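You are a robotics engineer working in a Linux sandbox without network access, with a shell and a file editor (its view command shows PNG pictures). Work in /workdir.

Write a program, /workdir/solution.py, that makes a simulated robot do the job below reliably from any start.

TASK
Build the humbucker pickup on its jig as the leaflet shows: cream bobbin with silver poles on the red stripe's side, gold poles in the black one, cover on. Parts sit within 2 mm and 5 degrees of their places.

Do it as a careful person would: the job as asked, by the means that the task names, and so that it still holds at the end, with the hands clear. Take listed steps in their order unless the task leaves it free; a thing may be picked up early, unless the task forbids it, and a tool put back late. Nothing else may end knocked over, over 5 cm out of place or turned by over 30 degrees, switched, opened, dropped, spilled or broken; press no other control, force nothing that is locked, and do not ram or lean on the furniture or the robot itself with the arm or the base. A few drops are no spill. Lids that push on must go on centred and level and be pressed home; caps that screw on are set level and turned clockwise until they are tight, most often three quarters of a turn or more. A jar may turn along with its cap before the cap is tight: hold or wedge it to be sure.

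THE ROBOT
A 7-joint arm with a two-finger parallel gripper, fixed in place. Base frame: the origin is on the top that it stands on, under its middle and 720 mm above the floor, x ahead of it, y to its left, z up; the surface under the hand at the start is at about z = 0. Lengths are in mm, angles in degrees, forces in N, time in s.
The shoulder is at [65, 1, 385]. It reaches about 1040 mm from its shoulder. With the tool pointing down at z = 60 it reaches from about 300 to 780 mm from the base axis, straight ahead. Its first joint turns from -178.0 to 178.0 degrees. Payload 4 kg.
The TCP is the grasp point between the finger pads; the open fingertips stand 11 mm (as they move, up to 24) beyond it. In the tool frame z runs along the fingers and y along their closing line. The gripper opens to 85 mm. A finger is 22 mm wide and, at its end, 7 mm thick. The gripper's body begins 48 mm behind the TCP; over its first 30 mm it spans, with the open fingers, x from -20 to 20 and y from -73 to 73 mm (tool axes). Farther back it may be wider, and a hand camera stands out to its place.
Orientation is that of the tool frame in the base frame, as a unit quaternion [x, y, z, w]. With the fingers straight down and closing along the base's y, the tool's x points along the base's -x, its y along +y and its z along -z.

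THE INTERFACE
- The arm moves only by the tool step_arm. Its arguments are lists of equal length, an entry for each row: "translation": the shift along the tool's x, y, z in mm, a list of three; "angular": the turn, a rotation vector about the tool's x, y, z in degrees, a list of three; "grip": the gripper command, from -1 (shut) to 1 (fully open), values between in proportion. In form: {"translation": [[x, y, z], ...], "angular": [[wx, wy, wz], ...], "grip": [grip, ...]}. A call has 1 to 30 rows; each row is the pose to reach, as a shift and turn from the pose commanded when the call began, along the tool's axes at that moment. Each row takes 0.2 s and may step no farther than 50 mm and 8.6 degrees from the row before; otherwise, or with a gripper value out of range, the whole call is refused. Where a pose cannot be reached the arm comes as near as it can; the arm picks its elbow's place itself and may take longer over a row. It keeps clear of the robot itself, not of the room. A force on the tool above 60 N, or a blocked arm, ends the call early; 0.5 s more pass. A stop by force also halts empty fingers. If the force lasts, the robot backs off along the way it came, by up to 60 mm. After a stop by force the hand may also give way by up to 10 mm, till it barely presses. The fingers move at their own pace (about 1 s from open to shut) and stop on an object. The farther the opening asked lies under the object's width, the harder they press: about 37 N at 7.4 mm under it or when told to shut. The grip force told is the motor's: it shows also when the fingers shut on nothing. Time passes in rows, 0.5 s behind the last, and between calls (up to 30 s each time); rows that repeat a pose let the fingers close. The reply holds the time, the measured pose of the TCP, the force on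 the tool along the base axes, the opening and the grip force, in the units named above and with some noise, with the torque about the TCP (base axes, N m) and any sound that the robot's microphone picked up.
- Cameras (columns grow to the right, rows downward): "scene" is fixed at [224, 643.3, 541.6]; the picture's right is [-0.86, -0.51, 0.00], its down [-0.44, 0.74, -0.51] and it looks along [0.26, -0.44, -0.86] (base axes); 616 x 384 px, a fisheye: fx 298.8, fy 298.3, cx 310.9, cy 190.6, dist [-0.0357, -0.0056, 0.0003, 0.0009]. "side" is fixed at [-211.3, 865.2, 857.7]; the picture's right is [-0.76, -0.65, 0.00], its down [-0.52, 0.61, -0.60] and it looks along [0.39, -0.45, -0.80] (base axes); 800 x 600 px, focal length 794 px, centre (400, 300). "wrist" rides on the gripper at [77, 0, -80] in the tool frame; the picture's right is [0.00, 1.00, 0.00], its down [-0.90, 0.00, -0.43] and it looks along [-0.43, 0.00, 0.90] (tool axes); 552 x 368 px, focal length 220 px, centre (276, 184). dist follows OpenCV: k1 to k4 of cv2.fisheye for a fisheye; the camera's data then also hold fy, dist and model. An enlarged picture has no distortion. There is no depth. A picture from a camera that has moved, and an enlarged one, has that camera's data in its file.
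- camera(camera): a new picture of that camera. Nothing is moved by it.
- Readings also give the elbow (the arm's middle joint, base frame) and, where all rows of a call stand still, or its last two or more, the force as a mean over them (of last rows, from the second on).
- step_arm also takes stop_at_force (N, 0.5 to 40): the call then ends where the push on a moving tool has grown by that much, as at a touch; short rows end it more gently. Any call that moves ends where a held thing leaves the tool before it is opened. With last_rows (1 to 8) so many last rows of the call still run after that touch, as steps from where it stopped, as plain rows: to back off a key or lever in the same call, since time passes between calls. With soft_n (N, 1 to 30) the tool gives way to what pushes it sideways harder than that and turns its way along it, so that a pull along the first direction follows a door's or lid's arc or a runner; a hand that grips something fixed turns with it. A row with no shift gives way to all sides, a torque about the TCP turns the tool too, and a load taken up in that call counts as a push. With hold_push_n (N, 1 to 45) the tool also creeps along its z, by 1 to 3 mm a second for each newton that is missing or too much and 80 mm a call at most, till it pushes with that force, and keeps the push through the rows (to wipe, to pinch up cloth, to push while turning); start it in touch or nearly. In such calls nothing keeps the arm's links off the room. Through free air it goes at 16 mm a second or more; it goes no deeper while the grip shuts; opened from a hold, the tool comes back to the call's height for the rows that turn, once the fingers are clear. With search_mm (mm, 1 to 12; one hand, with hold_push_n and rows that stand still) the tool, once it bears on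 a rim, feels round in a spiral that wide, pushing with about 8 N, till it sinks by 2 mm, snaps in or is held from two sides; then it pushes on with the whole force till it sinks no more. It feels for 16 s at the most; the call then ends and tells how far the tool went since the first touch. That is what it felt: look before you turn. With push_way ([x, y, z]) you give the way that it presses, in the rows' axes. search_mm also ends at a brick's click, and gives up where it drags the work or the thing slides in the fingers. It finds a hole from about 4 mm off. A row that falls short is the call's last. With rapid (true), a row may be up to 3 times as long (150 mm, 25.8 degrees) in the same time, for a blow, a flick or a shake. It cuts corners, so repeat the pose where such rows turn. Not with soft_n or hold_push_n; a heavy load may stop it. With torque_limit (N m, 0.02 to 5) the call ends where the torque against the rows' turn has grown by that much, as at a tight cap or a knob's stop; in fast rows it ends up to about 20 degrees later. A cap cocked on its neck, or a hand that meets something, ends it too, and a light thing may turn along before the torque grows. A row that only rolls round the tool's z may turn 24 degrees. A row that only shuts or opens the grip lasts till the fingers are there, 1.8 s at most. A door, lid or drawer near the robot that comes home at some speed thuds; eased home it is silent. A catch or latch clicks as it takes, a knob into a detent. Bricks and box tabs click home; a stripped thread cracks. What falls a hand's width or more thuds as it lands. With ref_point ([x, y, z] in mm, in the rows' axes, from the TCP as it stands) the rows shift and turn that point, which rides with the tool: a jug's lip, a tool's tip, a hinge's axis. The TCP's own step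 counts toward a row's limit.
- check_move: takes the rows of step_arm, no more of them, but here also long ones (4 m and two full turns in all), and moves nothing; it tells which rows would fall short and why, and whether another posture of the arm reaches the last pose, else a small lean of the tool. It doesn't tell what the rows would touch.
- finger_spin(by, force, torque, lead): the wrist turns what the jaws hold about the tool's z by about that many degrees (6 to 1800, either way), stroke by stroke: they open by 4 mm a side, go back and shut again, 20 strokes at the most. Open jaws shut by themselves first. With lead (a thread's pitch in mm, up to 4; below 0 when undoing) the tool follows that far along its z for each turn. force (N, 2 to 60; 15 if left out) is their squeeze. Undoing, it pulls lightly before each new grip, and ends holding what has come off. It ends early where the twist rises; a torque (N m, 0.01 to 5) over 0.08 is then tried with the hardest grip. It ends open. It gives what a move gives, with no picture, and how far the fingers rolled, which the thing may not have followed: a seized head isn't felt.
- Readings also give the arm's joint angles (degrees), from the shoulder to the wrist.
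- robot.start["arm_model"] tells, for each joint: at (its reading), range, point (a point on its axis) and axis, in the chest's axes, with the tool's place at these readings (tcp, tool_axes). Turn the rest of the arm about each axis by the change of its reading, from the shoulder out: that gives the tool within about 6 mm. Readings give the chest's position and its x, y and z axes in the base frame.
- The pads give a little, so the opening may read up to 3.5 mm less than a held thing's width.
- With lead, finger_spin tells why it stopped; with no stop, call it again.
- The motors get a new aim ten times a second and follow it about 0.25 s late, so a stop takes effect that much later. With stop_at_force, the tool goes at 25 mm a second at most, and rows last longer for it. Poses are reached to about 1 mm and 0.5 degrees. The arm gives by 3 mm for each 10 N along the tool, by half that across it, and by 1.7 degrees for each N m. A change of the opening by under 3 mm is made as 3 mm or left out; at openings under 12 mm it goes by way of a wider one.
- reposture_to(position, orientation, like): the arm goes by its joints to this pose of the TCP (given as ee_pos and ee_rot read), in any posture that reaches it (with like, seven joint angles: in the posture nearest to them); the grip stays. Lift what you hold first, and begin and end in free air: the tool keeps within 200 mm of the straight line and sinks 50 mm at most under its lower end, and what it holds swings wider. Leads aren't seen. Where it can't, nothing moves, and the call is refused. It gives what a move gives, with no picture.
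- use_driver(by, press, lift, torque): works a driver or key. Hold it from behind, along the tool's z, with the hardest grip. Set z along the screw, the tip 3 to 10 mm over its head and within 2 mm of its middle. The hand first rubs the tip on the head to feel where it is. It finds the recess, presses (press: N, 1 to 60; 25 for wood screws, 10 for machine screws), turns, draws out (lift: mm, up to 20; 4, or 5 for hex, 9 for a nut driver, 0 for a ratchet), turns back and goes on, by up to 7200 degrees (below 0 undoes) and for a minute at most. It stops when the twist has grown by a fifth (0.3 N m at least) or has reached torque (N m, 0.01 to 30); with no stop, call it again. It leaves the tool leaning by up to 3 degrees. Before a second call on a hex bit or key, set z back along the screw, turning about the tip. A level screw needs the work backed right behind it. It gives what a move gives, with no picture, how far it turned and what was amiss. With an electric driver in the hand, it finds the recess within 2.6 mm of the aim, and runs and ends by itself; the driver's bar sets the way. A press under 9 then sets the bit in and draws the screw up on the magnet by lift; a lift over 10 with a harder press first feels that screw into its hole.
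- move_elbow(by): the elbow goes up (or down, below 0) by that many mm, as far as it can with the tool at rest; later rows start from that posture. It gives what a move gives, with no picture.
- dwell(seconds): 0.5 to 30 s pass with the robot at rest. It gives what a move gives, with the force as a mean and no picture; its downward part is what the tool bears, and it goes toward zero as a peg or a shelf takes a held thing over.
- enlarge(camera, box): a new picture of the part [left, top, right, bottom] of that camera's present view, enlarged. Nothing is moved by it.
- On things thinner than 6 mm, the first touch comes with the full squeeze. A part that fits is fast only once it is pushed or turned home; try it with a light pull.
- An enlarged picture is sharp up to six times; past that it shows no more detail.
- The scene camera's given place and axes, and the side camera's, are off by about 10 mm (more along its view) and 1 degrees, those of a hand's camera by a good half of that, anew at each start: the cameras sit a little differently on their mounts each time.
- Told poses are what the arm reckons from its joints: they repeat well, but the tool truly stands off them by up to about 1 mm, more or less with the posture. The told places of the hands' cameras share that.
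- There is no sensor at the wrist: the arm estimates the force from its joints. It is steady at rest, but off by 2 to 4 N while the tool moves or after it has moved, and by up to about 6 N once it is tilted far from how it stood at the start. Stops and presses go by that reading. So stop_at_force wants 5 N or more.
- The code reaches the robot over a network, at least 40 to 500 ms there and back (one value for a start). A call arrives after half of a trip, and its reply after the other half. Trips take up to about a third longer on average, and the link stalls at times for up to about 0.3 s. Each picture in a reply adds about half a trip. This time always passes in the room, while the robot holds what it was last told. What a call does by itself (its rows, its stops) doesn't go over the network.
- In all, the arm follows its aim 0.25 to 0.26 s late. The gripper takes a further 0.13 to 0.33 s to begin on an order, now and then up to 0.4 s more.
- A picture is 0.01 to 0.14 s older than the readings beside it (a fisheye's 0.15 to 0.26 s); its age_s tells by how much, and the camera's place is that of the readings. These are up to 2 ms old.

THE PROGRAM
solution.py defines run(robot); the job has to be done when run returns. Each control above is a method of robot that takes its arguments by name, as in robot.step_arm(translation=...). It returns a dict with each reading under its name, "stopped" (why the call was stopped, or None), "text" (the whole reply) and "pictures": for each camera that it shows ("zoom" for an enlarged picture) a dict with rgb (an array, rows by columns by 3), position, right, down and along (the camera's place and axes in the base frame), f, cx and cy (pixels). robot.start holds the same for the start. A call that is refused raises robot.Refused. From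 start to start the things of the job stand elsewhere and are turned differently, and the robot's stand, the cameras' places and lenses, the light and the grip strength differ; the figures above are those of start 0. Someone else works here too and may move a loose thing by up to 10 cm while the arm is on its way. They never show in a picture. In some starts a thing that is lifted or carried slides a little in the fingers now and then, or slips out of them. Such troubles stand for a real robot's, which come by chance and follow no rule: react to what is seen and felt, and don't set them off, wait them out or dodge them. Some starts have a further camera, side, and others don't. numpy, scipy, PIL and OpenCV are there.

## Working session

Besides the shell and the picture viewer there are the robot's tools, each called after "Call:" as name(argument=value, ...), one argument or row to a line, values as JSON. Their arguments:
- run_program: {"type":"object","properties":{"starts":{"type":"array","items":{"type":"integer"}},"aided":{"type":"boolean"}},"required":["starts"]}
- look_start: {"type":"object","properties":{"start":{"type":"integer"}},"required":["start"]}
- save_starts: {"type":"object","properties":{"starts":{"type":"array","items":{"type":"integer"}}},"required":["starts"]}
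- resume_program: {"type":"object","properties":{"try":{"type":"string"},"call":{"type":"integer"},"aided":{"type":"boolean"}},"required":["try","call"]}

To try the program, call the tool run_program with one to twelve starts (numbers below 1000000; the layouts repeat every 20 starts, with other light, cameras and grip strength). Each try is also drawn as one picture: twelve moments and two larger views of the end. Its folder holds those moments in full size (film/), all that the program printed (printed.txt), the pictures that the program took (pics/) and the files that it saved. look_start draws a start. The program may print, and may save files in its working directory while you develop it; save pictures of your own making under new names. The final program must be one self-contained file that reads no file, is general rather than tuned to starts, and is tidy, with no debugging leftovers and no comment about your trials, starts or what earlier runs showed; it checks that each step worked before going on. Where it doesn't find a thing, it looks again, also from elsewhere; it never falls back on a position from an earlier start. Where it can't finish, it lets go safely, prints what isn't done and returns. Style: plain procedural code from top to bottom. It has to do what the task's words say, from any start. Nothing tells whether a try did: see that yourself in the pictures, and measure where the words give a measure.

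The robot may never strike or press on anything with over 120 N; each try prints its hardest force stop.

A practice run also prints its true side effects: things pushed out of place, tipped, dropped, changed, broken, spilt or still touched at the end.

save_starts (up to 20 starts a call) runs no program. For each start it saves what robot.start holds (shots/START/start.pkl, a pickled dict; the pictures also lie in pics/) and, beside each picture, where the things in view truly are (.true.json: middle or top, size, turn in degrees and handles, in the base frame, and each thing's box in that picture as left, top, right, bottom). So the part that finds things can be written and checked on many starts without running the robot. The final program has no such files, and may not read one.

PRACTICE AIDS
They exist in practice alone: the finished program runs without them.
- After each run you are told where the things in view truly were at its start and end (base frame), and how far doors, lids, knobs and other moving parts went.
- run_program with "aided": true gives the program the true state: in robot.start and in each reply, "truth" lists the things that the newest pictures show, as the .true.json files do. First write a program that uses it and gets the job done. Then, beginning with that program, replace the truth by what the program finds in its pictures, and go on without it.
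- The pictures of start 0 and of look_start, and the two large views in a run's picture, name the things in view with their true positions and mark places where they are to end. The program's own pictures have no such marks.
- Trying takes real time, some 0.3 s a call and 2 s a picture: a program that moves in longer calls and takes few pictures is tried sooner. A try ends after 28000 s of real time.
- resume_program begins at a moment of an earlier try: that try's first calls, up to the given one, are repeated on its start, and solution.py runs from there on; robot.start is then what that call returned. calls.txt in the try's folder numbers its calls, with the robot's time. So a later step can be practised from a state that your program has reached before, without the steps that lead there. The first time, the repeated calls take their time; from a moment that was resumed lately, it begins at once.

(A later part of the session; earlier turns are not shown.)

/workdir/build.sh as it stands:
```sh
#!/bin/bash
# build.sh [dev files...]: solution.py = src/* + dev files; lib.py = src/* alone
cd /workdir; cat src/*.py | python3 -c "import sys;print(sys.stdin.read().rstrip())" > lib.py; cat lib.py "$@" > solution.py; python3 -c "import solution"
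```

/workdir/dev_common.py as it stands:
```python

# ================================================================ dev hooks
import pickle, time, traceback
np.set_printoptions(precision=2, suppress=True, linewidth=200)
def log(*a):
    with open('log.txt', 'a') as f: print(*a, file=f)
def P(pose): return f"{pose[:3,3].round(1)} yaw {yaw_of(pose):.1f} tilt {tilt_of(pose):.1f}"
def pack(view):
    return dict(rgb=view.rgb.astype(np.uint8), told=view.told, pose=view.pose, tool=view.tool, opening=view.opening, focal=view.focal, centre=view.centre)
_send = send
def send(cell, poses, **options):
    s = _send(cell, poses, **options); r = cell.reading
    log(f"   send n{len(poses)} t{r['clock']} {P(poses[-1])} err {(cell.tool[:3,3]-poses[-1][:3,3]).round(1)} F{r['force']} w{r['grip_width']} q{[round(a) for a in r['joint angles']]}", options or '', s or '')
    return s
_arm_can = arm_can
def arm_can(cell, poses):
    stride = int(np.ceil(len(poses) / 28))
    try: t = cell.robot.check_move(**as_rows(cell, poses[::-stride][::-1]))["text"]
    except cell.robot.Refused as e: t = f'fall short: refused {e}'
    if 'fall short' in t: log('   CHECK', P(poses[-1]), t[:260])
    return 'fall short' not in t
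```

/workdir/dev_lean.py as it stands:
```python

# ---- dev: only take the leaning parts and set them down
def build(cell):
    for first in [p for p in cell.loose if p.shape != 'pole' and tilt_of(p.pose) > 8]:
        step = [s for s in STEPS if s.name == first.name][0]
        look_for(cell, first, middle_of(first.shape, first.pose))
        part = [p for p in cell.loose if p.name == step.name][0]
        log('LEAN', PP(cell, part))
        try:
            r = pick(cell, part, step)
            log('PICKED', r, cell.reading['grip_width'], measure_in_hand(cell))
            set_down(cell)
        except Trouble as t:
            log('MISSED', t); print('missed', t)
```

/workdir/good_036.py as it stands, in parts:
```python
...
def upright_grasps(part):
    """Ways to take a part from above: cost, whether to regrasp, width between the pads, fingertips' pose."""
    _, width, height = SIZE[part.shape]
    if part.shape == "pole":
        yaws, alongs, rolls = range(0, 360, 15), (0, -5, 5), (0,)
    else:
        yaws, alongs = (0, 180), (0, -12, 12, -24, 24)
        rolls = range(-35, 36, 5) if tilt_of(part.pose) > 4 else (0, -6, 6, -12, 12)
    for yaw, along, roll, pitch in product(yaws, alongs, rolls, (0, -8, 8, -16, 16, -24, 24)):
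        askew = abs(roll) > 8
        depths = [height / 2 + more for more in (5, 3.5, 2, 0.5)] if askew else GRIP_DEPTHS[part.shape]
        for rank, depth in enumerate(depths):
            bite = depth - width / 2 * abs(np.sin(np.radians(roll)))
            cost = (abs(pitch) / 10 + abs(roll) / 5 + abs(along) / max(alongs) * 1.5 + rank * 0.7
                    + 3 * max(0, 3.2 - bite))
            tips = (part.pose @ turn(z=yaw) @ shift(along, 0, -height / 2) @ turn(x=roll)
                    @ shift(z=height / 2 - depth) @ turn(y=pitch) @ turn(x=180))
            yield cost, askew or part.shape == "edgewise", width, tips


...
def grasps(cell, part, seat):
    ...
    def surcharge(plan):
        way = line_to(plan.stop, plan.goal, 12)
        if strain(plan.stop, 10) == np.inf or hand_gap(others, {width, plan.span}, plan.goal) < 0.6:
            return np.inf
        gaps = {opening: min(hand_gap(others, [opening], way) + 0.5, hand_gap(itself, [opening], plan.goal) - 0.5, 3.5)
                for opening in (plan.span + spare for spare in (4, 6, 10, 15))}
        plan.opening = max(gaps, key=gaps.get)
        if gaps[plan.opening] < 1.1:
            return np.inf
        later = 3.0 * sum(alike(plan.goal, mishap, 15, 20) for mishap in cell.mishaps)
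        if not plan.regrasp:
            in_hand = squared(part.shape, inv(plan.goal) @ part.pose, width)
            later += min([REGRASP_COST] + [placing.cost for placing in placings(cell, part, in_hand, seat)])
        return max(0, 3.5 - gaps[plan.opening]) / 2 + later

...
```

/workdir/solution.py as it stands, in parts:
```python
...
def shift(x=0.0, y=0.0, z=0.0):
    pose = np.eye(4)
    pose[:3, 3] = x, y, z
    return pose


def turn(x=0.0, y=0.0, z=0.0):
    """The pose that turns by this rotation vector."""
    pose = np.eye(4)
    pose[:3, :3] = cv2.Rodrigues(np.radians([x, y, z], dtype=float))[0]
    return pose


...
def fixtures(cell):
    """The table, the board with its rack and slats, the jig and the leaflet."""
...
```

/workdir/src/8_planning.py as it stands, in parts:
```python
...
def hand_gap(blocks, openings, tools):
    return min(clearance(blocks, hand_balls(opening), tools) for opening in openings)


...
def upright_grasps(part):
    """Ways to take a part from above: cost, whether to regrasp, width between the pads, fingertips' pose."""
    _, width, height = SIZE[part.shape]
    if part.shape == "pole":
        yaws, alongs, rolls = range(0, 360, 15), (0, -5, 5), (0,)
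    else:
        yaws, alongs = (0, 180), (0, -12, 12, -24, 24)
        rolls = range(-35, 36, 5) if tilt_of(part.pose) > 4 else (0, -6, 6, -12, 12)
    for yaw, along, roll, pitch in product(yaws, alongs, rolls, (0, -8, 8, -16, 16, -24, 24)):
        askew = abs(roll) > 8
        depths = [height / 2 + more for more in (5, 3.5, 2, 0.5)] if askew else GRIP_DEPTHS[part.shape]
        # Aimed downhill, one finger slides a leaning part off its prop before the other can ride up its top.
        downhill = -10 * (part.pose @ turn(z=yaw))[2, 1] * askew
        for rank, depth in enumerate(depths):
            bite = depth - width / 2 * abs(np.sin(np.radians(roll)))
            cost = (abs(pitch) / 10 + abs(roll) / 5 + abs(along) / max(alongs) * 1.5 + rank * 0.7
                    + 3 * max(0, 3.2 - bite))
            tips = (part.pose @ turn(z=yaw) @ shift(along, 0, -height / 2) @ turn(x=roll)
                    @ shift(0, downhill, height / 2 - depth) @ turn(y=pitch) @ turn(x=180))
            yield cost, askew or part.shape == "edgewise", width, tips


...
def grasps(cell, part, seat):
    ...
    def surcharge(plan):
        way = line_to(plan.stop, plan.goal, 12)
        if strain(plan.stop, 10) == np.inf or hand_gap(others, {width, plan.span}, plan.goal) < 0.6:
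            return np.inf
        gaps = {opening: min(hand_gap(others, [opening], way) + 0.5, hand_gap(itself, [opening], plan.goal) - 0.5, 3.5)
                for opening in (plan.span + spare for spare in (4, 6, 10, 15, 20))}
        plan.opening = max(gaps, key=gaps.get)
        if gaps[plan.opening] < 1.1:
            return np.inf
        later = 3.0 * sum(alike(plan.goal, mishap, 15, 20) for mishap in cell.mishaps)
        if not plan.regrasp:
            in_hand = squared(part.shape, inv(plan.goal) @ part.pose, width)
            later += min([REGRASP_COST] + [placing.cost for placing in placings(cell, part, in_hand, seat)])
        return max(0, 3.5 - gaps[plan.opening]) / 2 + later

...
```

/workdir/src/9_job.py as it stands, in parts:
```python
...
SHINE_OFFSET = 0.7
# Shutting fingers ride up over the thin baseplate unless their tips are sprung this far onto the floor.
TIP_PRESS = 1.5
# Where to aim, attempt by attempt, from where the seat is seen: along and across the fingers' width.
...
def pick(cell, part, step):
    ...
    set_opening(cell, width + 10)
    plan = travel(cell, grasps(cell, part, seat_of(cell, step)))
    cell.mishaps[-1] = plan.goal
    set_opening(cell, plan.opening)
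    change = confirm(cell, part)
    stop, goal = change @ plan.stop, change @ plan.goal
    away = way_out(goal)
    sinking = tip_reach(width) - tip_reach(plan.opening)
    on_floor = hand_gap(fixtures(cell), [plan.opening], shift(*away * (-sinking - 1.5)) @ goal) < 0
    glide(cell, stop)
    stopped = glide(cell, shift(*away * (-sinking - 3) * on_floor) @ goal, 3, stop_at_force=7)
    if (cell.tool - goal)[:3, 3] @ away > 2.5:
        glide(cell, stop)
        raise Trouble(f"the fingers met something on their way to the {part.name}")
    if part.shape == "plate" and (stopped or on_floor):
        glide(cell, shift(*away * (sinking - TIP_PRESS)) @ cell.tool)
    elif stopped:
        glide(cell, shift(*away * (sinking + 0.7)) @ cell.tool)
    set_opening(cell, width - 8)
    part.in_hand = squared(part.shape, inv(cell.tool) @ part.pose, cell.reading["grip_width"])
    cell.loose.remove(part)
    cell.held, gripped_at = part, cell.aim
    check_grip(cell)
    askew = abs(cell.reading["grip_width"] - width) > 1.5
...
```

```bash
cd /workdir && for s in 925 605 405 1045 1005 1009 1008; do echo "== $s"; sed -n '/^LEAN/,/^\(MISSED\|PICKED\)/p' runs/041_start$s/log.txt | grep -v "fit \|snap" | sed 's/ q\[.*\]//' | cut -c1-170; done; echo; sed -n 205,232p runs/026_start605/log.txt | grep -v "fit \|snap" | sed 's/ q\[.*\]//' | cut -c1-170
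```

```text
== 925
LEAN black bobbin q0.90 [305.6 353.2  17.5] yaw -85.5 tilt 31.6
> pick t88.8 black bobbin black bobbin
   send n4 t98.6 [260.6 422.8 134.9] yaw 0.2 tilt 0.0 err [ 0.3 -0.  -0.2] F[0.0, -2.2, -1.0] w31.2  
   send n21 t112.6 [304.7 341.   67.7] yaw 94.5 tilt 3.4 err [-0.  -0.1  0. ] F[-1.3, -0.4, -0.7] w31.2  
    plan {'cost': 15.8, 'regrasp': True, 'span': 21.0, 'opening': 41.0} goal [306.8 341.2  33.7] yaw 94.5 tilt 3.4
   send n4 t114.4 [304.7 341.   67.7] yaw 94.5 tilt 3.4 err [-0.  -0.1  0. ] F[-1.2, -0.3, -0.6] w41.2  
 > confirm t114.4 black bobbin
    confirmed black bobbin q0.90 [305.5 353.4  17.5] yaw -85.6 tilt 31.6
   send n2 t115.5 [304.6 341.2  67.7] yaw 94.4 tilt 3.4 err [ 0.1 -0.3  0. ] F[-1.2, -0.5, -0.6] w41.2  
   send n15 t119.1 [306.9 341.4  28.7] yaw 94.4 tilt 3.4 err [-0.4 -0.1  3.8] F[-1.3, -0.6, 1.5] w41.2 {'stop_at_force': 7} stopped in row 15: the force on the tool chang
   send n2 t120.1 [306.3 341.3  35.2] yaw 94.4 tilt 3.3 err [0.5 0.2 0. ] F[-0.7, 0.1, 0.1] w41.2  
   send n4 t123.1 [306.6 341.4  35.2] yaw 94.4 tilt 3.4 err [0.8 0.3 2.4] F[-1.4, -0.8, 0.4] w12.7  stopped in row 4: the held thing left the tool; the commanded pose is 
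! pick: the black bobbin is not in the fingers
MISSED the black bobbin is not in the fingers
== 605
LEAN black bobbin q0.87 [305.7 353.5  17.6] yaw -85.6 tilt 31.0
> pick t113.6 black bobbin black bobbin
   send n4 t123.7 [260.9 423.1 135. ] yaw 0.0 tilt 0.0 err [-0.3 -0.3  0. ] F[1.2, -1.8, -0.5] w31.6  
   send n22 t136.2 [305.1 329.3  67.6] yaw 94.4 tilt 4.0 err [ 0.3 -0.7  0.1] F[-0.4, 1.6, -0.6] w31.6  
    plan {'cost': 16.5, 'regrasp': True, 'span': 21.0, 'opening': 41.0} goal [307.5 329.4  33.7] yaw 94.4 tilt 4.0
   send n4 t137.8 [305.2 329.2  67.6] yaw 94.4 tilt 4.0 err [-0.3 -0.3  0.3] F[-1.5, -1.9, 0.6] w41.6  
 > confirm t137.8 black bobbin
    confirmed black bobbin q0.87 [305.2 354.   17.6] yaw -85.6 tilt 31.0
   send n2 t138.9 [304.7 329.8  67.6] yaw 94.4 tilt 4.0 err [0.  0.6 0.2] F[0.2, -1.8, 1.3] w41.6  
   send n15 t142.6 [307.4 330.   28.7] yaw 94.4 tilt 4.0 err [-0.2  0.4  4.1] F[0.4, -2.0, 2.0] w41.6 {'stop_at_force': 7} stopped in row 15: the force on the tool change
   send n2 t143.6 [307.  330.4  35.5] yaw 94.3 tilt 3.9 err [-0.2 -0.3 -0.2] F[0.2, -0.9, 0.0] w41.6  
   send n4 t145.8 [306.9 330.2  35.4] yaw 94.3 tilt 4.0 err [0.3 0.3 1.6] F[1.6, -0.6, 1.6] w19.2  stopped in row 4: the held thing left the tool; the commanded pose is n
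   send n2 t146.8 [307.2 330.5  44. ] yaw 94.5 tilt 4.1 err [0.1 0.1 0.5] F[1.7, 0.2, 1.5] w12.4  
! pick: the black bobbin is not in the fingers
MISSED the black bobbin is not in the fingers
== 405
LEAN black bobbin q0.89 [306.1 352.5  17.4] yaw -85.7 tilt 30.9
> pick t117.0 black bobbin black bobbin
   send n4 t126.6 [261.5 422.4 134.9] yaw 0.0 tilt 0.0 err [ 0.  -0.2 -0.3] F[2.5, -1.5, -0.4] w31.1  
   send n22 t139.3 [305.4 328.4  67.5] yaw 94.3 tilt 4.1 err [-0.3 -0.3 -0.1] F[0.8, 1.5, 0.2] w31.1  
    plan {'cost': 16.5, 'regrasp': True, 'span': 21.0, 'opening': 41.0} goal [307.8 328.6  33.6] yaw 94.3 tilt 4.1
   send n4 t141.1 [305.3 328.4  67.5] yaw 94.3 tilt 4.1 err [-0.2 -0.3 -0.1] F[0.7, 1.4, 0.1] w41.2  
 > confirm t141.1 black bobbin
    confirmed black bobbin q0.89 [306.4 352.3  17.4] yaw -85.7 tilt 30.9
   send n2 t142.4 [305.7 328.2  67.5] yaw 94.3 tilt 4.1 err [ 0.4  0.3 -0.4] F[0.9, 0.6, 0.8] w41.2  
   send n14 t145.9 [308.5 328.4  28.6] yaw 94.3 tilt 4.1 err [0.7 1.1 4.2] F[1.0, 1.5, 0.7] w41.2 {'stop_at_force': 7} stopped in row 14: the force on the tool changed by
   send n2 t146.9 [309.  329.5  35.5] yaw 94.4 tilt 3.9 err [-0.5 -0.8 -0.6] F[2.7, 1.1, -0.6] w41.2  
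   send n4 t149.2 [308.8 329.1  35.2] yaw 94.4 tilt 3.9 err [-0.7  0.6  2.8] F[0.7, 1.7, 0.0] w9.2  stopped in row 2: the held thing left the tool; the commanded pose is 
! pick: the black bobbin is not in the fingers
MISSED the black bobbin is not in the fingers
== 1045
LEAN black bobbin q0.87 [305.8 352.6  16.8] yaw -85.5 tilt 31.9
> pick t104.5 black bobbin black bobbin
   send n4 t115.6 [260.9 422.1 134.9] yaw 0.1 tilt 0.0 err [ 0.1 -0.2 -0.4] F[-2.1, -0.3, 0.3] w30.8  
   send n21 t128.5 [305.1 340.6  68.5] yaw 94.5 tilt 3.1 err [-0.  -0.1  0.2] F[-1.6, 0.2, 1.9] w30.8  
    plan {'cost': 21.0, 'regrasp': True, 'span': 21.0, 'opening': 41.0} goal [307.  340.8  34.6] yaw 94.5 tilt 3.1
   send n4 t130.1 [305.1 340.6  68.5] yaw 94.5 tilt 3.1 err [-0.  -0.1  0.2] F[-1.6, 0.2, 1.8] w40.7  
 > confirm t130.1 black bobbin
    confirmed black bobbin q0.87 [306.  351.9  16.8] yaw -85.6 tilt 31.9
   send n2 t131.2 [305.3 339.9  68.5] yaw 94.4 tilt 3.1 err [ 0.5 -0.1  0.3] F[-1.5, -0.2, 1.3] w40.7  
   send n15 t135.0 [307.4 340.1  29.6] yaw 94.4 tilt 3.1 err [-0.2 -0.2  2.9] F[-2.5, -0.3, 2.0] w40.7 {'stop_at_force': 7} stopped in row 15: the force on the tool chang
   send n2 t136.0 [307.1 339.9  35.2] yaw 94.6 tilt 3.1 err [ 0.   0.  -0.3] F[-2.5, -0.3, -0.4] w40.7  
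   send n4 t139.0 [307.1 339.9  35. ] yaw 94.6 tilt 3.1 err [0.5 0.8 3.4] F[-3.2, 0.2, -0.1] w3.3  stopped in row 4: the held thing left the tool; the commanded pose is n
! pick: the black bobbin is not in the fingers
MISSED the black bobbin is not in the fingers
== 1005
LEAN black bobbin q0.89 [306.2 352.7  18.1] yaw -85.6 tilt 30.7
> pick t112.4 black bobbin black bobbin
   send n4 t122.6 [261.7 422.6 135. ] yaw 0.0 tilt 0.0 err [-0.2 -0.3  0.1] F[0.2, 0.2, -0.9] w31.2  
   send n20 t132.8 [306.5 376.9  67.8] yaw 94.4 tilt 0.8 err [ 0.8 -0.1 -0.1] F[0.2, -0.1, -1.0] w31.2  
    plan {'cost': 15.2, 'regrasp': True, 'span': 21.0, 'opening': 41.0} goal [306.1 376.8  33.8] yaw 94.4 tilt 0.8
   send n4 t134.5 [306.7 376.9  67.8] yaw 94.4 tilt 0.8 err [ 0.6 -0.1 -0.1] F[0.2, -0.2, -1.0] w41.2  
 > confirm t134.5 black bobbin
    confirmed black bobbin q0.89 [306.  352.9  18.1] yaw -85.7 tilt 30.7
   send n2 t135.9 [306.4 377.1  67.8] yaw 94.3 tilt 0.8 err [-0.2 -0.2  0. ] F[0.2, 0.4, -0.9] w41.2  
   send n15 t139.6 [305.9 377.   28.8] yaw 94.3 tilt 0.8 err [ 0.5 -0.   1.8] F[-0.3, -1.0, 4.2] w41.6 {'stop_at_force': 7} 
   send n4 t141.7 [305.9 377.   29.1] yaw 94.3 tilt 0.8 err [-0.5  0.4  3.3] F[-1.8, -0.5, 6.9] w21.2  
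   send n2 t142.8 [305.9 377.   36.1] yaw 94.3 tilt 0.8 err [ 0.2 -0.  -0.3] F[0.6, 0.0, -1.5] w21.2  
   send n4 t144.2 [305.9 377.   59.1] yaw 94.3 tilt 0.8 err [-0.  -0.5  0. ] F[0.0, 0.5, -1.6] w21.2  
  (pick cpu 5)
> measure_in_hand t144.2
    in hand True [-23.35  -0.16  15.14   0.04   1.77  -0.03] black bobbin q0.89 [307.4 353.1  44. ] yaw 94.5 tilt 1.7
PICKED True 21.2 True
== 1009
LEAN black bobbin q0.89 [350.7 197.2  20.1] yaw -77.2 tilt 22.3
> pick t109.2 black bobbin black bobbin
   send n4 t117.7 [307.1 267.4 135. ] yaw -0.0 tilt 0.0 err [-0.1  0.2 -0.2] F[-0.3, -0.4, -0.1] w30.8  
   send n23 t128.8 [345.7 210.5  69.2] yaw 102.4 tilt 4.3 err [-0.1  0.2  0.3] F[-0.2, 1.5, 0.0] w30.8  
    plan {'cost': 13.5, 'regrasp': True, 'span': 21.0, 'opening': 41.0} goal [347.5 210.9  35.2] yaw 102.4 tilt 4.3
   send n4 t130.7 [345.7 210.5  69.2] yaw 102.4 tilt 4.4 err [-0.1  0.1  0.3] F[-0.2, 1.5, 0.0] w40.9  
 > confirm t130.7 black bobbin
    confirmed black bobbin q0.89 [350.9 197.2  20.1] yaw -77.3 tilt 22.3
   send n2 t132.0 [345.9 210.5  69.2] yaw 102.2 tilt 4.3 err [-0.3  0.1  0.3] F[-0.2, 1.5, 0.0] w40.9  
   send n15 t135.8 [348.  211.   30.2] yaw 102.2 tilt 4.3 err [ 0.6 -0.7  2.7] F[-1.0, 0.7, 1.2] w40.9 {'stop_at_force': 7} stopped in row 15: the force on the tool chang
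   send n2 t136.9 [348.5 210.3  35.6] yaw 102.3 tilt 4.4 err [-0.1  0.1  0.2] F[-1.2, 0.9, 0.3] w40.9  
   send n4 t138.9 [348.4 210.3  35.7] yaw 102.3 tilt 4.5 err [0.3 0.2 0.5] F[-0.2, 1.0, 1.7] w23.4  
   send n2 t140.0 [348.5 210.4  42.9] yaw 102.3 tilt 4.5 err [-0.6 -0.1 -0.6] F[-1.3, 1.4, -0.2] w23.4  
   send n4 t141.5 [348.5 210.4  65.9] yaw 102.3 tilt 4.5 err [-0.1  0.2 -0.1] F[-0.8, 1.3, -0.7] w23.4  
  (pick cpu 5)
> measure_in_hand t141.5
    in hand False [-12.7   -0.    16.06  -0.     8.04   0.  ] black bobbin q0.89 [352.2 197.6  50.4] yaw 102.8 tilt 6.1
PICKED True 23.4 False
== 1008
LEAN black bobbin q0.90 [425.4 -69.4  20.9] yaw -104.3 tilt 13.6
> pick t138.8 black bobbin black bobbin
   send n4 t145.9 [444.7  10.6 135. ] yaw -45.1 tilt 0.0 err [ 0.1 -0.1  0.3] F[-1.2, -1.8, -0.8] w31.0  
   send n26 t156.2 [437.  -62.2  71.5] yaw 75.7 tilt 13.6 err [-0.1 -0.2  0.4] F[0.9, -1.2, 0.3] w31.0  
    plan {'cost': 1.1, 'regrasp': False, 'span': 21.0, 'opening': 31.0} goal [430.8 -60.8  38.1] yaw 75.7 tilt 13.6
 > confirm t156.2 black bobbin
    confirmed black bobbin q0.90 [425.7 -68.8  20.9] yaw -104.3 tilt 13.6
   send n2 t157.9 [437.2 -61.6  71.5] yaw 75.7 tilt 13.6 err [ 0.4 -0.   0.6] F[0.4, -1.3, 0.1] w31.0  
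   send n13 t161.3 [431.  -60.2  38.1] yaw 75.7 tilt 13.6 err [ 0.1 -0.2 -0. ] F[-0.8, -0.5, -0.8] w31.0 {'stop_at_force': 7} 
   send n4 t163.5 [431.  -60.2  38.1] yaw 75.7 tilt 13.5 err [ 0.2 -0.2  0.2] F[-0.8, -0.3, -0.7] w21.2  
   send n2 t164.7 [431.1 -60.2  45.2] yaw 75.7 tilt 13.5 err [ 0.  -0.1 -0.1] F[-0.3, -0.9, -3.0] w21.2  
   send n4 t166.3 [431.1 -60.2  68.2] yaw 75.7 tilt 13.5 err [ 0.4 -0.3  0.3] F[-0.6, 0.7, -2.5] w21.2  
  (pick cpu 3)
> measure_in_hand t166.3
    in hand True [-11.29   0.46  16.2    0.3    0.03   0.27] black bobbin q0.90 [426.8 -68.6  51.1] yaw 75.5 tilt 13.6
PICKED False 21.2 True

    loose silver pole q0.45 [ 21.6 702.7  18.9] yaw -90.0 tilt 0.0
     (inspect cpu 5)
    (look_closely cpu 5)
   (look_for cpu 5)
  (try_step cpu 5)
> try_step t189.9 black bobbin
 > pick t189.9 black bobbin black bobbin
   send n4 t196.8 [261.1 283.4 135. ] yaw 0.1 tilt 0.0 err [0.3 0.1 0.1] F[0.0, 1.2, 0.5] w31.2  
   send n18 t204.7 [302.8 353.4  68.9] yaw 94.3 tilt 0.8 err [ 0.  -0.4 -0.2] F[0.6, 0.6, 1.0] w31.2  
    plan {'cost': 14.3, 'regrasp': True, 'span': 21.0, 'opening': 36.0} goal [302.3 353.3  34.9] yaw 94.3 tilt 0.8
   send n4 t206.5 [302.8 353.3  68.9] yaw 94.3 tilt 0.9 err [ 0.  -0.3 -0.2] F[0.6, 0.5, 0.9] w36.4  
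  > confirm t206.5 black bobbin
    confirmed black bobbin q0.87 [305.3 353.7  17.5] yaw -85.6 tilt 30.8
   send n2 t207.6 [302.5 353.5  68.9] yaw 94.4 tilt 0.8 err [ 0.6  0.4 -0.4] F[-0.3, -0.4, 1.6] w36.4  
   send n13 t210.8 [302.  353.4  34.9] yaw 94.4 tilt 0.8 err [ 0.7 -0.1 -0.4] F[0.2, -2.0, 0.0] w36.4 {'stop_at_force': 7} 
   send n4 t213.7 [302.1 353.4  34.8] yaw 94.4 tilt 0.9 err [-0.   0.2  0.8] F[0.0, -0.6, 2.6] w14.0  stopped in row 4: the held thing left the tool; the commanded pose i
 ! pick: the black bobbin is not in the fingers
! try_step: the black bobbin is not in the fingers
> clear_up t213.7 black bobbin
 > let_go t213.7
   send n4 t215.3 [302.1 353.6  35.6] yaw 94.5 tilt 0.6 err [ 0.1  0.  -1.1] F[0.5, 0.1, 0.6] w19.6  
   send n7 t217.3 [302.6 353.6  80. ] yaw 94.5 tilt 0.6 err [ 0.5  0.4 -0. ] F[1.5, -1.8, 1.8] w19.6  
   send n3 t218.4 [302.8 353.8 110. ] yaw 94.5 tilt 0.6 err [ 0.1 -0.4  0.6] F[0.8, -2.3, -1.9] w19.6  
 > look_for t218.4 black bobbin
  > look_closely t218.4 bobbin
   > inspect t218.4
```

```bash
cd /workdir && python3 - <<'EOF'
p='src/8_planning.py'; s=open(p).read()
s=s.replace("@ shift(0, downhill, height / 2 - depth)","@ shift(z=height / 2 - depth)")
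s=s.replace('''        # Aimed downhill, one finger slides a leaning part off its prop before the other can ride up its top.
        downhill = -10 * (part.pose @ turn(z=yaw))[2, 1] * askew
''','')
s=s.replace("for spare in (4, 6, 10, 15, 20))}","for spare in (4, 6, 10, 15))}")
open(p,'w').write(s)
EOF
./build.sh && cmp solution.py good_036.py && echo "reverted OK"
python3 - <<'EOF'
p='/workdir/src/9_job.py'; s=open(p).read()
old='''# Shutting fingers ride up over the thin baseplate unless their tips are sprung this far onto the floor.
'''
new='''# Shutting fingers ride up over the baseplate or a leaning bobbin unless sprung this far onto the floor.
'''
assert old in s; s=s.replace(old,new)
old='''    on_floor = hand_gap(fixtures(cell), [plan.opening], shift(*away * (-sinking - 1.5)) @ goal) < 0
'''
new='''    leaning = part.shape == "bobbin" and plan.regrasp
    lowest = shift(*away * -(sinking + (3 if leaning else 1.5))) @ goal
    on_floor = hand_gap(fixtures(cell), [plan.opening], lowest) < 0
'''
assert old in s; s=s.replace(old,new)
old='''    if part.shape == "plate" and (stopped or on_floor):
'''
new='''    if (part.shape == "plate" or leaning) and (stopped or on_floor):
'''
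assert old in s; s=s.replace(old,new)
open(p,'w').write(s)
EOF
./build.sh dev_common.py dev_job.py dev_lean.py
```

```text
reverted OK
```

Call:
run_program(
  starts=[925,605,405,1005,1045,1065,1085,1009],
)

```text
start 925: the program ran to its end; ended at 128 s after 90 calls; force stops 0; side effects: none; picture: runs/042_start925/film.png
truly, at the start (base frame, mm): brass baseplate middle [130.0, 305.0, 25.0], turned -90.0 degrees; wound cream bobbin middle [206.0, 245.0, 16.0], turned -98.0 degrees; wound black bobbin middle [303.0, 353.0, 11.0], turned -86.0 degrees; silver pole piece middle [22.0, 703.0, 10.0], turned -174.0 degrees; silver pole piece middle [241.0, 722.0, 19.0], turned -139.0 degrees; silver pole piece middle [186.0, 603.0, 19.0], turned -26.0 degrees; silver pole piece middle [114.0, 427.0, 19.0], turned -41.0 degrees; gold pole piece middle [199.0, 687.0, 19.0], turned 35.0 degrees; gold pole piece middle [64.0, 667.0, 5.0], turned 87.0 degrees; gold pole piece middle [65.0, 595.0, 5.0], turned 91.0 degrees; gold pole piece middle [94.0, 491.0, 19.0], turned 43.0 degrees; black pickup cover middle [271.0, 610.0, 17.0], turned -84.0 degrees; pickup jig middle [180.0, 470.0, 24.0], turned -90.0 degrees; pickup parts board middle [190.0, 470.0, 9.0], turned -90.0 degrees; pickup leaflet middle [450.0, 491.0, 133.0], turned -92.0 degrees
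truly, at the end (base frame, mm): brass baseplate middle [130.0, 305.0, 25.0], turned -90.0 degrees; wound cream bobbin middle [206.0, 245.0, 16.0], turned -98.0 degrees; wound black bobbin middle [245.0, 338.0, 16.0], turned -119.0 degrees; silver pole piece middle [22.0, 703.0, 10.0], turned -174.0 degrees; silver pole piece middle [241.0, 722.0, 19.0], turned -139.0 degrees; silver pole piece middle [186.0, 603.0, 19.0], turned -26.0 degrees; silver pole piece middle [114.0, 427.0, 19.0], turned -41.0 degrees; gold pole piece middle [199.0, 687.0, 19.0], turned 35.0 degrees; gold pole piece middle [64.0, 667.0, 5.0], turned 87.0 degrees; gold pole piece middle [65.0, 595.0, 5.0], turned 91.0 degrees; gold pole piece middle [94.0, 491.0, 19.0], turned 43.0 degrees; black pickup cover middle [271.0, 610.0, 17.0], turned -84.0 degrees; pickup jig middle [180.0, 470.0, 24.0], turned -90.0 degrees; pickup parts board middle [190.0, 470.0, 9.0], turned -90.0 degrees; pickup leaflet middle [450.0, 491.0, 133.0], turned -92.0 degrees; blue flannel middle [330.0, 49.0, 17.0], its own corners [[300.0, 122.0, 1.0], [256.0, 22.0, 2.0], [353.0, -47.0, 7.0], [404.0, 129.0, 3.0]], 30% lying open
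The pickup is built.

start 605: the program ran to its end; ended at 147 s after 93 calls; force stops 0; side effects: none; picture: runs/042_start605/film.png
truly, at the start (base frame, mm): brass baseplate middle [130.0, 305.0, 25.0], turned -90.0 degrees; wound cream bobbin middle [206.0, 245.0, 16.0], turned -98.0 degrees; wound black bobbin middle [303.0, 353.0, 11.0], turned -86.0 degrees; silver pole piece middle [22.0, 703.0, 10.0], turned -174.0 degrees; silver pole piece middle [241.0, 722.0, 19.0], turned -139.0 degrees; silver pole piece middle [186.0, 603.0, 19.0], turned -26.0 degrees; silver pole piece middle [114.0, 427.0, 19.0], turned -41.0 degrees; gold pole piece middle [199.0, 687.0, 19.0], turned 35.0 degrees; gold pole piece middle [64.0, 667.0, 5.0], turned 87.0 degrees; gold pole piece middle [65.0, 595.0, 5.0], turned 91.0 degrees; gold pole piece middle [94.0, 491.0, 19.0], turned 43.0 degrees; black pickup cover middle [271.0, 610.0, 17.0], turned -84.0 degrees; pickup jig middle [180.0, 470.0, 24.0], turned -90.0 degrees; pickup parts board middle [190.0, 470.0, 9.0], turned -90.0 degrees
truly, at the end (base frame, mm): brass baseplate middle [130.0, 305.0, 25.0], turned -90.0 degrees; wound cream bobbin middle [206.0, 245.0, 16.0], turned -98.0 degrees; wound black bobbin middle [246.0, 339.0, 16.0], turned -120.0 degrees; silver pole piece middle [22.0, 703.0, 10.0], turned -174.0 degrees; silver pole piece middle [241.0, 722.0, 19.0], turned -139.0 degrees; silver pole piece middle [186.0, 603.0, 19.0], turned -26.0 degrees; silver pole piece middle [114.0, 427.0, 19.0], turned -41.0 degrees; gold pole piece middle [199.0, 687.0, 19.0], turned 35.0 degrees; gold pole piece middle [64.0, 667.0, 5.0], turned 87.0 degrees; gold pole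 piece middle [65.0, 595.0, 5.0], turned 91.0 degrees; gold pole piece middle [94.0, 491.0, 19.0], turned 43.0 degrees; black pickup cover middle [271.0, 610.0, 17.0], turned -84.0 degrees; pickup jig middle [180.0, 470.0, 24.0], turned -90.0 degrees; pickup parts board middle [190.0, 470.0, 9.0], turned -90.0 degrees; pickup leaflet middle [450.0, 491.0, 133.0], turned -92.0 degrees; blue flannel middle [330.0, 49.0, 17.0], its own corners [[300.0, 122.0, 1.0], [256.0, 22.0, 2.0], [353.0, -47.0, 7.0], [404.0, 129.0, 3.0]], 30% lying open
The pickup is built.

start 405: the program ran to its end; ended at 131 s after 79 calls; force stops 0; side effects: none; picture: runs/042_start405/film.png
truly, at the start (base frame, mm): brass baseplate middle [130.0, 305.0, 25.0], turned -90.0 degrees; wound cream bobbin middle [206.0, 245.0, 16.0], turned -98.0 degrees; wound black bobbin middle [303.0, 353.0, 11.0], turned -86.0 degrees; silver pole piece middle [22.0, 703.0, 10.0], turned -174.0 degrees; silver pole piece middle [241.0, 722.0, 19.0], turned -139.0 degrees; silver pole piece middle [186.0, 603.0, 19.0], turned -26.0 degrees; silver pole piece middle [114.0, 427.0, 19.0], turned -41.0 degrees; gold pole piece middle [199.0, 687.0, 19.0], turned 35.0 degrees; gold pole piece middle [64.0, 667.0, 5.0], turned 87.0 degrees; gold pole piece middle [65.0, 595.0, 5.0], turned 91.0 degrees; gold pole piece middle [94.0, 491.0, 19.0], turned 43.0 degrees; black pickup cover middle [271.0, 610.0, 17.0], turned -84.0 degrees; pickup leaflet middle [450.0, 491.0, 133.0], turned -92.0 degrees; blue flannel middle [330.0, 49.0, 17.0], its own corners [[300.0, 122.0, 1.0], [256.0, 22.0, 2.0], [353.0, -47.0, 7.0], [404.0, 129.0, 3.0]], 30% lying open; pickup jig middle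 [180.0, 470.0, 24.0], turned -90.0 degrees
truly, at the end (base frame, mm): brass baseplate middle [130.0, 305.0, 25.0], turned -90.0 degrees; wound cream bobbin middle [206.0, 245.0, 16.0], turned -98.0 degrees; wound black bobbin middle [324.0, 402.0, 7.0], turned -101.0 degrees; silver pole piece middle [22.0, 703.0, 10.0], turned -174.0 degrees; silver pole piece middle [241.0, 722.0, 19.0], turned -139.0 degrees; silver pole piece middle [186.0, 603.0, 19.0], turned -26.0 degrees; silver pole piece middle [114.0, 427.0, 19.0], turned -41.0 degrees; gold pole piece middle [199.0, 687.0, 19.0], turned 35.0 degrees; gold pole piece middle [64.0, 667.0, 5.0], turned 87.0 degrees; gold pole piece middle [65.0, 595.0, 5.0], turned 91.0 degrees; gold pole piece middle [94.0, 491.0, 19.0], turned 43.0 degrees; black pickup cover middle [271.0, 610.0, 17.0], turned -84.0 degrees; pickup leaflet middle [450.0, 491.0, 133.0], turned -92.0 degrees; pickup jig middle [180.0, 470.0, 24.0], turned -90.0 degrees; pickup parts board middle [190.0, 470.0, 9.0], turned -90.0 degrees; blue flannel middle [330.0, 49.0, 17.0], its own corners [[300.0, 122.0, 1.0], [256.0, 22.0, 2.0], [353.0, -47.0, 7.0], [404.0, 129.0, 3.0]], 30% lying open
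missed the black bobbin is not where it was seen
The pickup is built.

start 1005: the program ran to its end; ended at 149 s after 92 calls; force stops 0; side effects: none; picture: runs/042_start1005/film.png
truly, at the start (base frame, mm): brass baseplate middle [130.0, 305.0, 25.0], turned -90.0 degrees; wound cream bobbin middle [206.0, 245.0, 16.0], turned -98.0 degrees; wound black bobbin middle [303.0, 353.0, 11.0], turned -86.0 degrees; silver pole piece middle [22.0, 703.0, 10.0], turned -174.0 degrees; silver pole piece middle [241.0, 722.0, 19.0], turned -139.0 degrees; silver pole piece middle [186.0, 603.0, 19.0], turned -26.0 degrees; silver pole piece middle [114.0, 427.0, 19.0], turned -41.0 degrees; gold pole piece middle [199.0, 687.0, 19.0], turned 35.0 degrees; gold pole piece middle [64.0, 667.0, 5.0], turned 87.0 degrees; gold pole piece middle [65.0, 595.0, 5.0], turned 91.0 degrees; gold pole piece middle [94.0, 491.0, 19.0], turned 43.0 degrees; black pickup cover middle [271.0, 610.0, 17.0], turned -84.0 degrees; pickup leaflet middle [450.0, 491.0, 133.0], turned -92.0 degrees; pickup jig middle [180.0, 470.0, 24.0], turned -90.0 degrees; pickup parts board middle [190.0, 470.0, 9.0], turned -90.0 degrees; blue flannel middle [330.0, 49.0, 17.0], its own corners [[300.0, 122.0, 1.0], [256.0, 22.0, 2.0], [353.0, -47.0, 7.0], [404.0, 129.0, 3.0]], 30% lying open
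truly, at the end (base frame, mm): brass baseplate middle [130.0, 305.0, 25.0], turned -90.0 degrees; wound cream bobbin middle [206.0, 245.0, 16.0], turned -98.0 degrees; wound black bobbin middle [244.0, 342.0, 16.0], turned -119.0 degrees; silver pole piece middle [22.0, 703.0, 10.0], turned -174.0 degrees; silver pole piece middle [241.0, 722.0, 19.0], turned -139.0 degrees; silver pole piece middle [186.0, 603.0, 19.0], turned -26.0 degrees; silver pole piece middle [114.0, 427.0, 19.0], turned -41.0 degrees; gold pole piece middle [199.0, 687.0, 19.0], turned 35.0 degrees; gold pole piece middle [64.0, 667.0, 5.0], turned 87.0 degrees; gold pole piece middle [65.0, 595.0, 5.0], turned 91.0 degrees; gold pole piece middle [94.0, 491.0, 19.0], turned 43.0 degrees; black pickup cover middle [271.0, 610.0, 17.0], turned -84.0 degrees; pickup jig middle [180.0, 470.0, 24.0], turned -90.0 degrees; pickup parts board middle [190.0, 470.0, 9.0], turned -90.0 degrees; pickup leaflet middle [450.0, 491.0, 133.0], turned -92.0 degrees; blue flannel middle [330.0, 49.0, 17.0], its own corners [[300.0, 122.0, 1.0], [256.0, 22.0, 2.0], [353.0, -47.0, 7.0], [404.0, 129.0, 3.0]], 30% lying open
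The pickup is built.

start 1045: the program ran to its end; ended at 140 s after 91 calls; force stops 0; side effects: none; picture: runs/042_start1045/film.png
truly, at the start (base frame, mm): brass baseplate middle [130.0, 305.0, 25.0], turned -90.0 degrees; wound cream bobbin middle [206.0, 245.0, 16.0], turned -98.0 degrees; wound black bobbin middle [303.0, 353.0, 11.0], turned -86.0 degrees; silver pole piece middle [22.0, 703.0, 10.0], turned -174.0 degrees; silver pole piece middle [241.0, 722.0, 19.0], turned -139.0 degrees; silver pole piece middle [186.0, 603.0, 19.0], turned -26.0 degrees; silver pole piece middle [114.0, 427.0, 19.0], turned -41.0 degrees; gold pole piece middle [199.0, 687.0, 19.0], turned 35.0 degrees; gold pole piece middle [64.0, 667.0, 5.0], turned 87.0 degrees; gold pole piece middle [65.0, 595.0, 5.0], turned 91.0 degrees; gold pole piece middle [94.0, 491.0, 19.0], turned 43.0 degrees; black pickup cover middle [271.0, 610.0, 17.0], turned -84.0 degrees; pickup jig middle [180.0, 470.0, 24.0], turned -90.0 degrees; pickup parts board middle [190.0, 470.0, 9.0], turned -90.0 degrees; pickup leaflet middle [450.0, 491.0, 133.0], turned -92.0 degrees
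truly, at the end (base frame, mm): brass baseplate middle [130.0, 305.0, 25.0], turned -90.0 degrees; wound cream bobbin middle [206.0, 245.0, 16.0], turned -98.0 degrees; wound black bobbin middle [247.0, 340.0, 16.0], turned -120.0 degrees; silver pole piece middle [22.0, 703.0, 10.0], turned -174.0 degrees; silver pole piece middle [241.0, 722.0, 19.0], turned -139.0 degrees; silver pole piece middle [186.0, 603.0, 19.0], turned -26.0 degrees; silver pole piece middle [114.0, 427.0, 19.0], turned -41.0 degrees; gold pole piece middle [199.0, 687.0, 19.0], turned 35.0 degrees; gold pole piece middle [64.0, 667.0, 5.0], turned 87.0 degrees; gold pole piece middle [65.0, 595.0, 5.0], turned 91.0 degrees; gold pole piece middle [94.0, 491.0, 19.0], turned 43.0 degrees; black pickup cover middle [271.0, 610.0, 17.0], turned -84.0 degrees; pickup jig middle [180.0, 470.0, 24.0], turned -90.0 degrees; pickup parts board middle [190.0, 470.0, 9.0], turned -90.0 degrees; pickup leaflet middle [450.0, 491.0, 133.0], turned -92.0 degrees; blue flannel middle [330.0, 49.0, 17.0], its own corners [[300.0, 122.0, 1.0], [256.0, 22.0, 2.0], [353.0, -47.0, 7.0], [404.0, 129.0, 3.0]], 30% lying open
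The pickup is built.

start 1065: the program ran to its end; ended at 132 s after 90 calls; force stops 0; side effects: none; picture: runs/042_start1065/film.png
truly, at the start (base frame, mm): brass baseplate middle [130.0, 305.0, 25.0], turned -90.0 degrees; wound cream bobbin middle [206.0, 245.0, 16.0], turned -98.0 degrees; wound black bobbin middle [303.0, 353.0, 11.0], turned -86.0 degrees; silver pole piece middle [22.0, 703.0, 10.0], turned -174.0 degrees; silver pole piece middle [241.0, 722.0, 19.0], turned -139.0 degrees; silver pole piece middle [186.0, 603.0, 19.0], turned -26.0 degrees; silver pole piece middle [114.0, 427.0, 19.0], turned -41.0 degrees; gold pole piece middle [199.0, 687.0, 19.0], turned 35.0 degrees; gold pole piece middle [64.0, 667.0, 5.0], turned 87.0 degrees; gold pole piece middle [65.0, 595.0, 5.0], turned 91.0 degrees; gold pole piece middle [94.0, 491.0, 19.0], turned 43.0 degrees; black pickup cover middle [271.0, 610.0, 17.0], turned -84.0 degrees; pickup jig middle [180.0, 470.0, 24.0], turned -90.0 degrees; pickup parts board middle [190.0, 470.0, 9.0], turned -90.0 degrees; pickup leaflet middle [450.0, 491.0, 133.0], turned -92.0 degrees
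truly, at the end (base frame, mm): brass baseplate middle [130.0, 305.0, 25.0], turned -90.0 degrees; wound cream bobbin middle [206.0, 245.0, 16.0], turned -98.0 degrees; wound black bobbin middle [245.0, 340.0, 16.0], turned -120.0 degrees; silver pole piece middle [22.0, 703.0, 10.0], turned -174.0 degrees; silver pole piece middle [241.0, 722.0, 19.0], turned -139.0 degrees; silver pole piece middle [186.0, 603.0, 19.0], turned -26.0 degrees; silver pole piece middle [114.0, 427.0, 19.0], turned -41.0 degrees; gold pole piece middle [199.0, 687.0, 19.0], turned 35.0 degrees; gold pole piece middle [64.0, 667.0, 5.0], turned 87.0 degrees; gold pole piece middle [65.0, 595.0, 5.0], turned 91.0 degrees; gold pole piece middle [94.0, 491.0, 19.0], turned 43.0 degrees; black pickup cover middle [271.0, 610.0, 17.0], turned -84.0 degrees; pickup jig middle [180.0, 470.0, 24.0], turned -90.0 degrees; pickup parts board middle [190.0, 470.0, 9.0], turned -90.0 degrees; pickup leaflet middle [450.0, 491.0, 133.0], turned -92.0 degrees; blue flannel middle [330.0, 49.0, 17.0], its own corners [[300.0, 122.0, 1.0], [256.0, 22.0, 2.0], [353.0, -47.0, 7.0], [404.0, 129.0, 3.0]], 30% lying open
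The pickup is built.

start 1085: the program ran to its end; ended at 130 s after 90 calls; force stops 0; side effects: none; picture: runs/042_start1085/film.png
truly, at the start (base frame, mm): brass baseplate middle [130.0, 305.0, 25.0], turned -90.0 degrees; wound cream bobbin middle [206.0, 245.0, 16.0], turned -98.0 degrees; wound black bobbin middle [303.0, 353.0, 11.0], turned -86.0 degrees; silver pole piece middle [22.0, 703.0, 10.0], turned -174.0 degrees; silver pole piece middle [241.0, 722.0, 19.0], turned -139.0 degrees; silver pole piece middle [186.0, 603.0, 19.0], turned -26.0 degrees; silver pole piece middle [114.0, 427.0, 19.0], turned -41.0 degrees; gold pole piece middle [199.0, 687.0, 19.0], turned 35.0 degrees; gold pole piece middle [64.0, 667.0, 5.0], turned 87.0 degrees; gold pole piece middle [65.0, 595.0, 5.0], turned 91.0 degrees; gold pole piece middle [94.0, 491.0, 19.0], turned 43.0 degrees; black pickup cover middle [271.0, 610.0, 17.0], turned -84.0 degrees; pickup leaflet middle [450.0, 491.0, 133.0], turned -92.0 degrees; pickup jig middle [180.0, 470.0, 24.0], turned -90.0 degrees; pickup parts board middle [190.0, 470.0, 9.0], turned -90.0 degrees
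truly, at the end (base frame, mm): brass baseplate middle [130.0, 305.0, 25.0], turned -90.0 degrees; wound cream bobbin middle [206.0, 245.0, 16.0], turned -98.0 degrees; wound black bobbin middle [245.0, 341.0, 16.0], turned -120.0 degrees; silver pole piece middle [22.0, 703.0, 10.0], turned -174.0 degrees; silver pole piece middle [241.0, 722.0, 19.0], turned -139.0 degrees; silver pole piece middle [186.0, 603.0, 19.0], turned -26.0 degrees; silver pole piece middle [114.0, 427.0, 19.0], turned -41.0 degrees; gold pole piece middle [199.0, 687.0, 19.0], turned 35.0 degrees; gold pole piece middle [64.0, 667.0, 5.0], turned 87.0 degrees; gold pole piece middle [65.0, 595.0, 5.0], turned 91.0 degrees; gold pole piece middle [94.0, 491.0, 19.0], turned 43.0 degrees; black pickup cover middle [271.0, 610.0, 17.0], turned -84.0 degrees; pickup jig middle [180.0, 470.0, 24.0], turned -90.0 degrees; pickup parts board middle [190.0, 470.0, 9.0], turned -90.0 degrees; pickup leaflet middle [450.0, 491.0, 133.0], turned -92.0 degrees; blue flannel middle [330.0, 49.0, 17.0], its own corners [[300.0, 122.0, 1.0], [256.0, 22.0, 2.0], [353.0, -47.0, 7.0], [404.0, 129.0, 3.0]], 30% lying open
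The pickup is built.

start 1009: the program ran to its end; ended at 141 s after 89 calls; force stops 0; side effects: none; picture: runs/042_start1009/film.png
truly, at the start (base frame, mm): brass baseplate middle [180.0, 255.0, 25.0], turned -90.0 degrees; wound cream bobbin middle [249.0, 215.0, 16.0], turned 95.0 degrees; wound black bobbin middle [349.0, 197.0, 13.0], turned 103.0 degrees; silver pole piece middle [120.0, 638.0, 10.0], turned 119.0 degrees; silver pole piece middle [209.0, 613.0, 23.0], turned -90.0 degrees; silver pole piece middle [114.0, 265.0, 10.0], turned -151.0 degrees; silver pole piece middle [91.0, 349.0, 10.0], turned -127.0 degrees; gold pole piece middle [236.0, 611.0, 19.0], turned 140.0 degrees; gold pole piece middle [277.0, 559.0, 19.0], turned 74.0 degrees; gold pole piece middle [121.0, 341.0, 10.0], turned 45.0 degrees; gold pole piece middle [119.0, 304.0, 10.0], turned 173.0 degrees; black pickup cover middle [319.0, 644.0, 17.0], turned 33.0 degrees; pickup leaflet middle [488.0, 368.0, 133.0], turned -91.0 degrees; blue flannel middle [380.0, -1.0, 17.0], its own corners [[350.0, 72.0, 1.0], [306.0, -28.0, 2.0], [403.0, -97.0, 7.0], [454.0, 79.0, 3.0]], 30% lying open; pickup jig middle [230.0, 420.0, 24.0], turned -90.0 degrees
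truly, at the end (base frame, mm): brass baseplate middle [180.0, 255.0, 25.0], turned -90.0 degrees; wound cream bobbin middle [249.0, 215.0, 16.0], turned 95.0 degrees; wound black bobbin middle [297.0, 289.0, 16.0], turned 90.0 degrees; silver pole piece middle [120.0, 638.0, 10.0], turned 119.0 degrees; silver pole piece middle [209.0, 613.0, 23.0], turned -90.0 degrees; silver pole piece middle [114.0, 265.0, 10.0], turned -151.0 degrees; silver pole piece middle [91.0, 349.0, 10.0], turned -127.0 degrees; gold pole piece middle [236.0, 611.0, 19.0], turned 140.0 degrees; gold pole piece middle [277.0, 559.0, 19.0], turned 74.0 degrees; gold pole piece middle [121.0, 341.0, 10.0], turned 45.0 degrees; gold pole piece middle [119.0, 304.0, 10.0], turned 173.0 degrees; black pickup cover middle [319.0, 644.0, 17.0], turned 33.0 degrees; pickup jig middle [230.0, 420.0, 24.0], turned -90.0 degrees; pickup leaflet middle [488.0, 368.0, 133.0], turned -91.0 degrees; pickup parts board middle [240.0, 420.0, 9.0], turned -90.0 degrees; blue flannel middle [380.0, -1.0, 17.0], its own corners [[350.0, 72.0, 1.0], [306.0, -28.0, 2.0], [403.0, -97.0, 7.0], [454.0, 79.0, 3.0]], 30% lying open
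The pickup is built.
```

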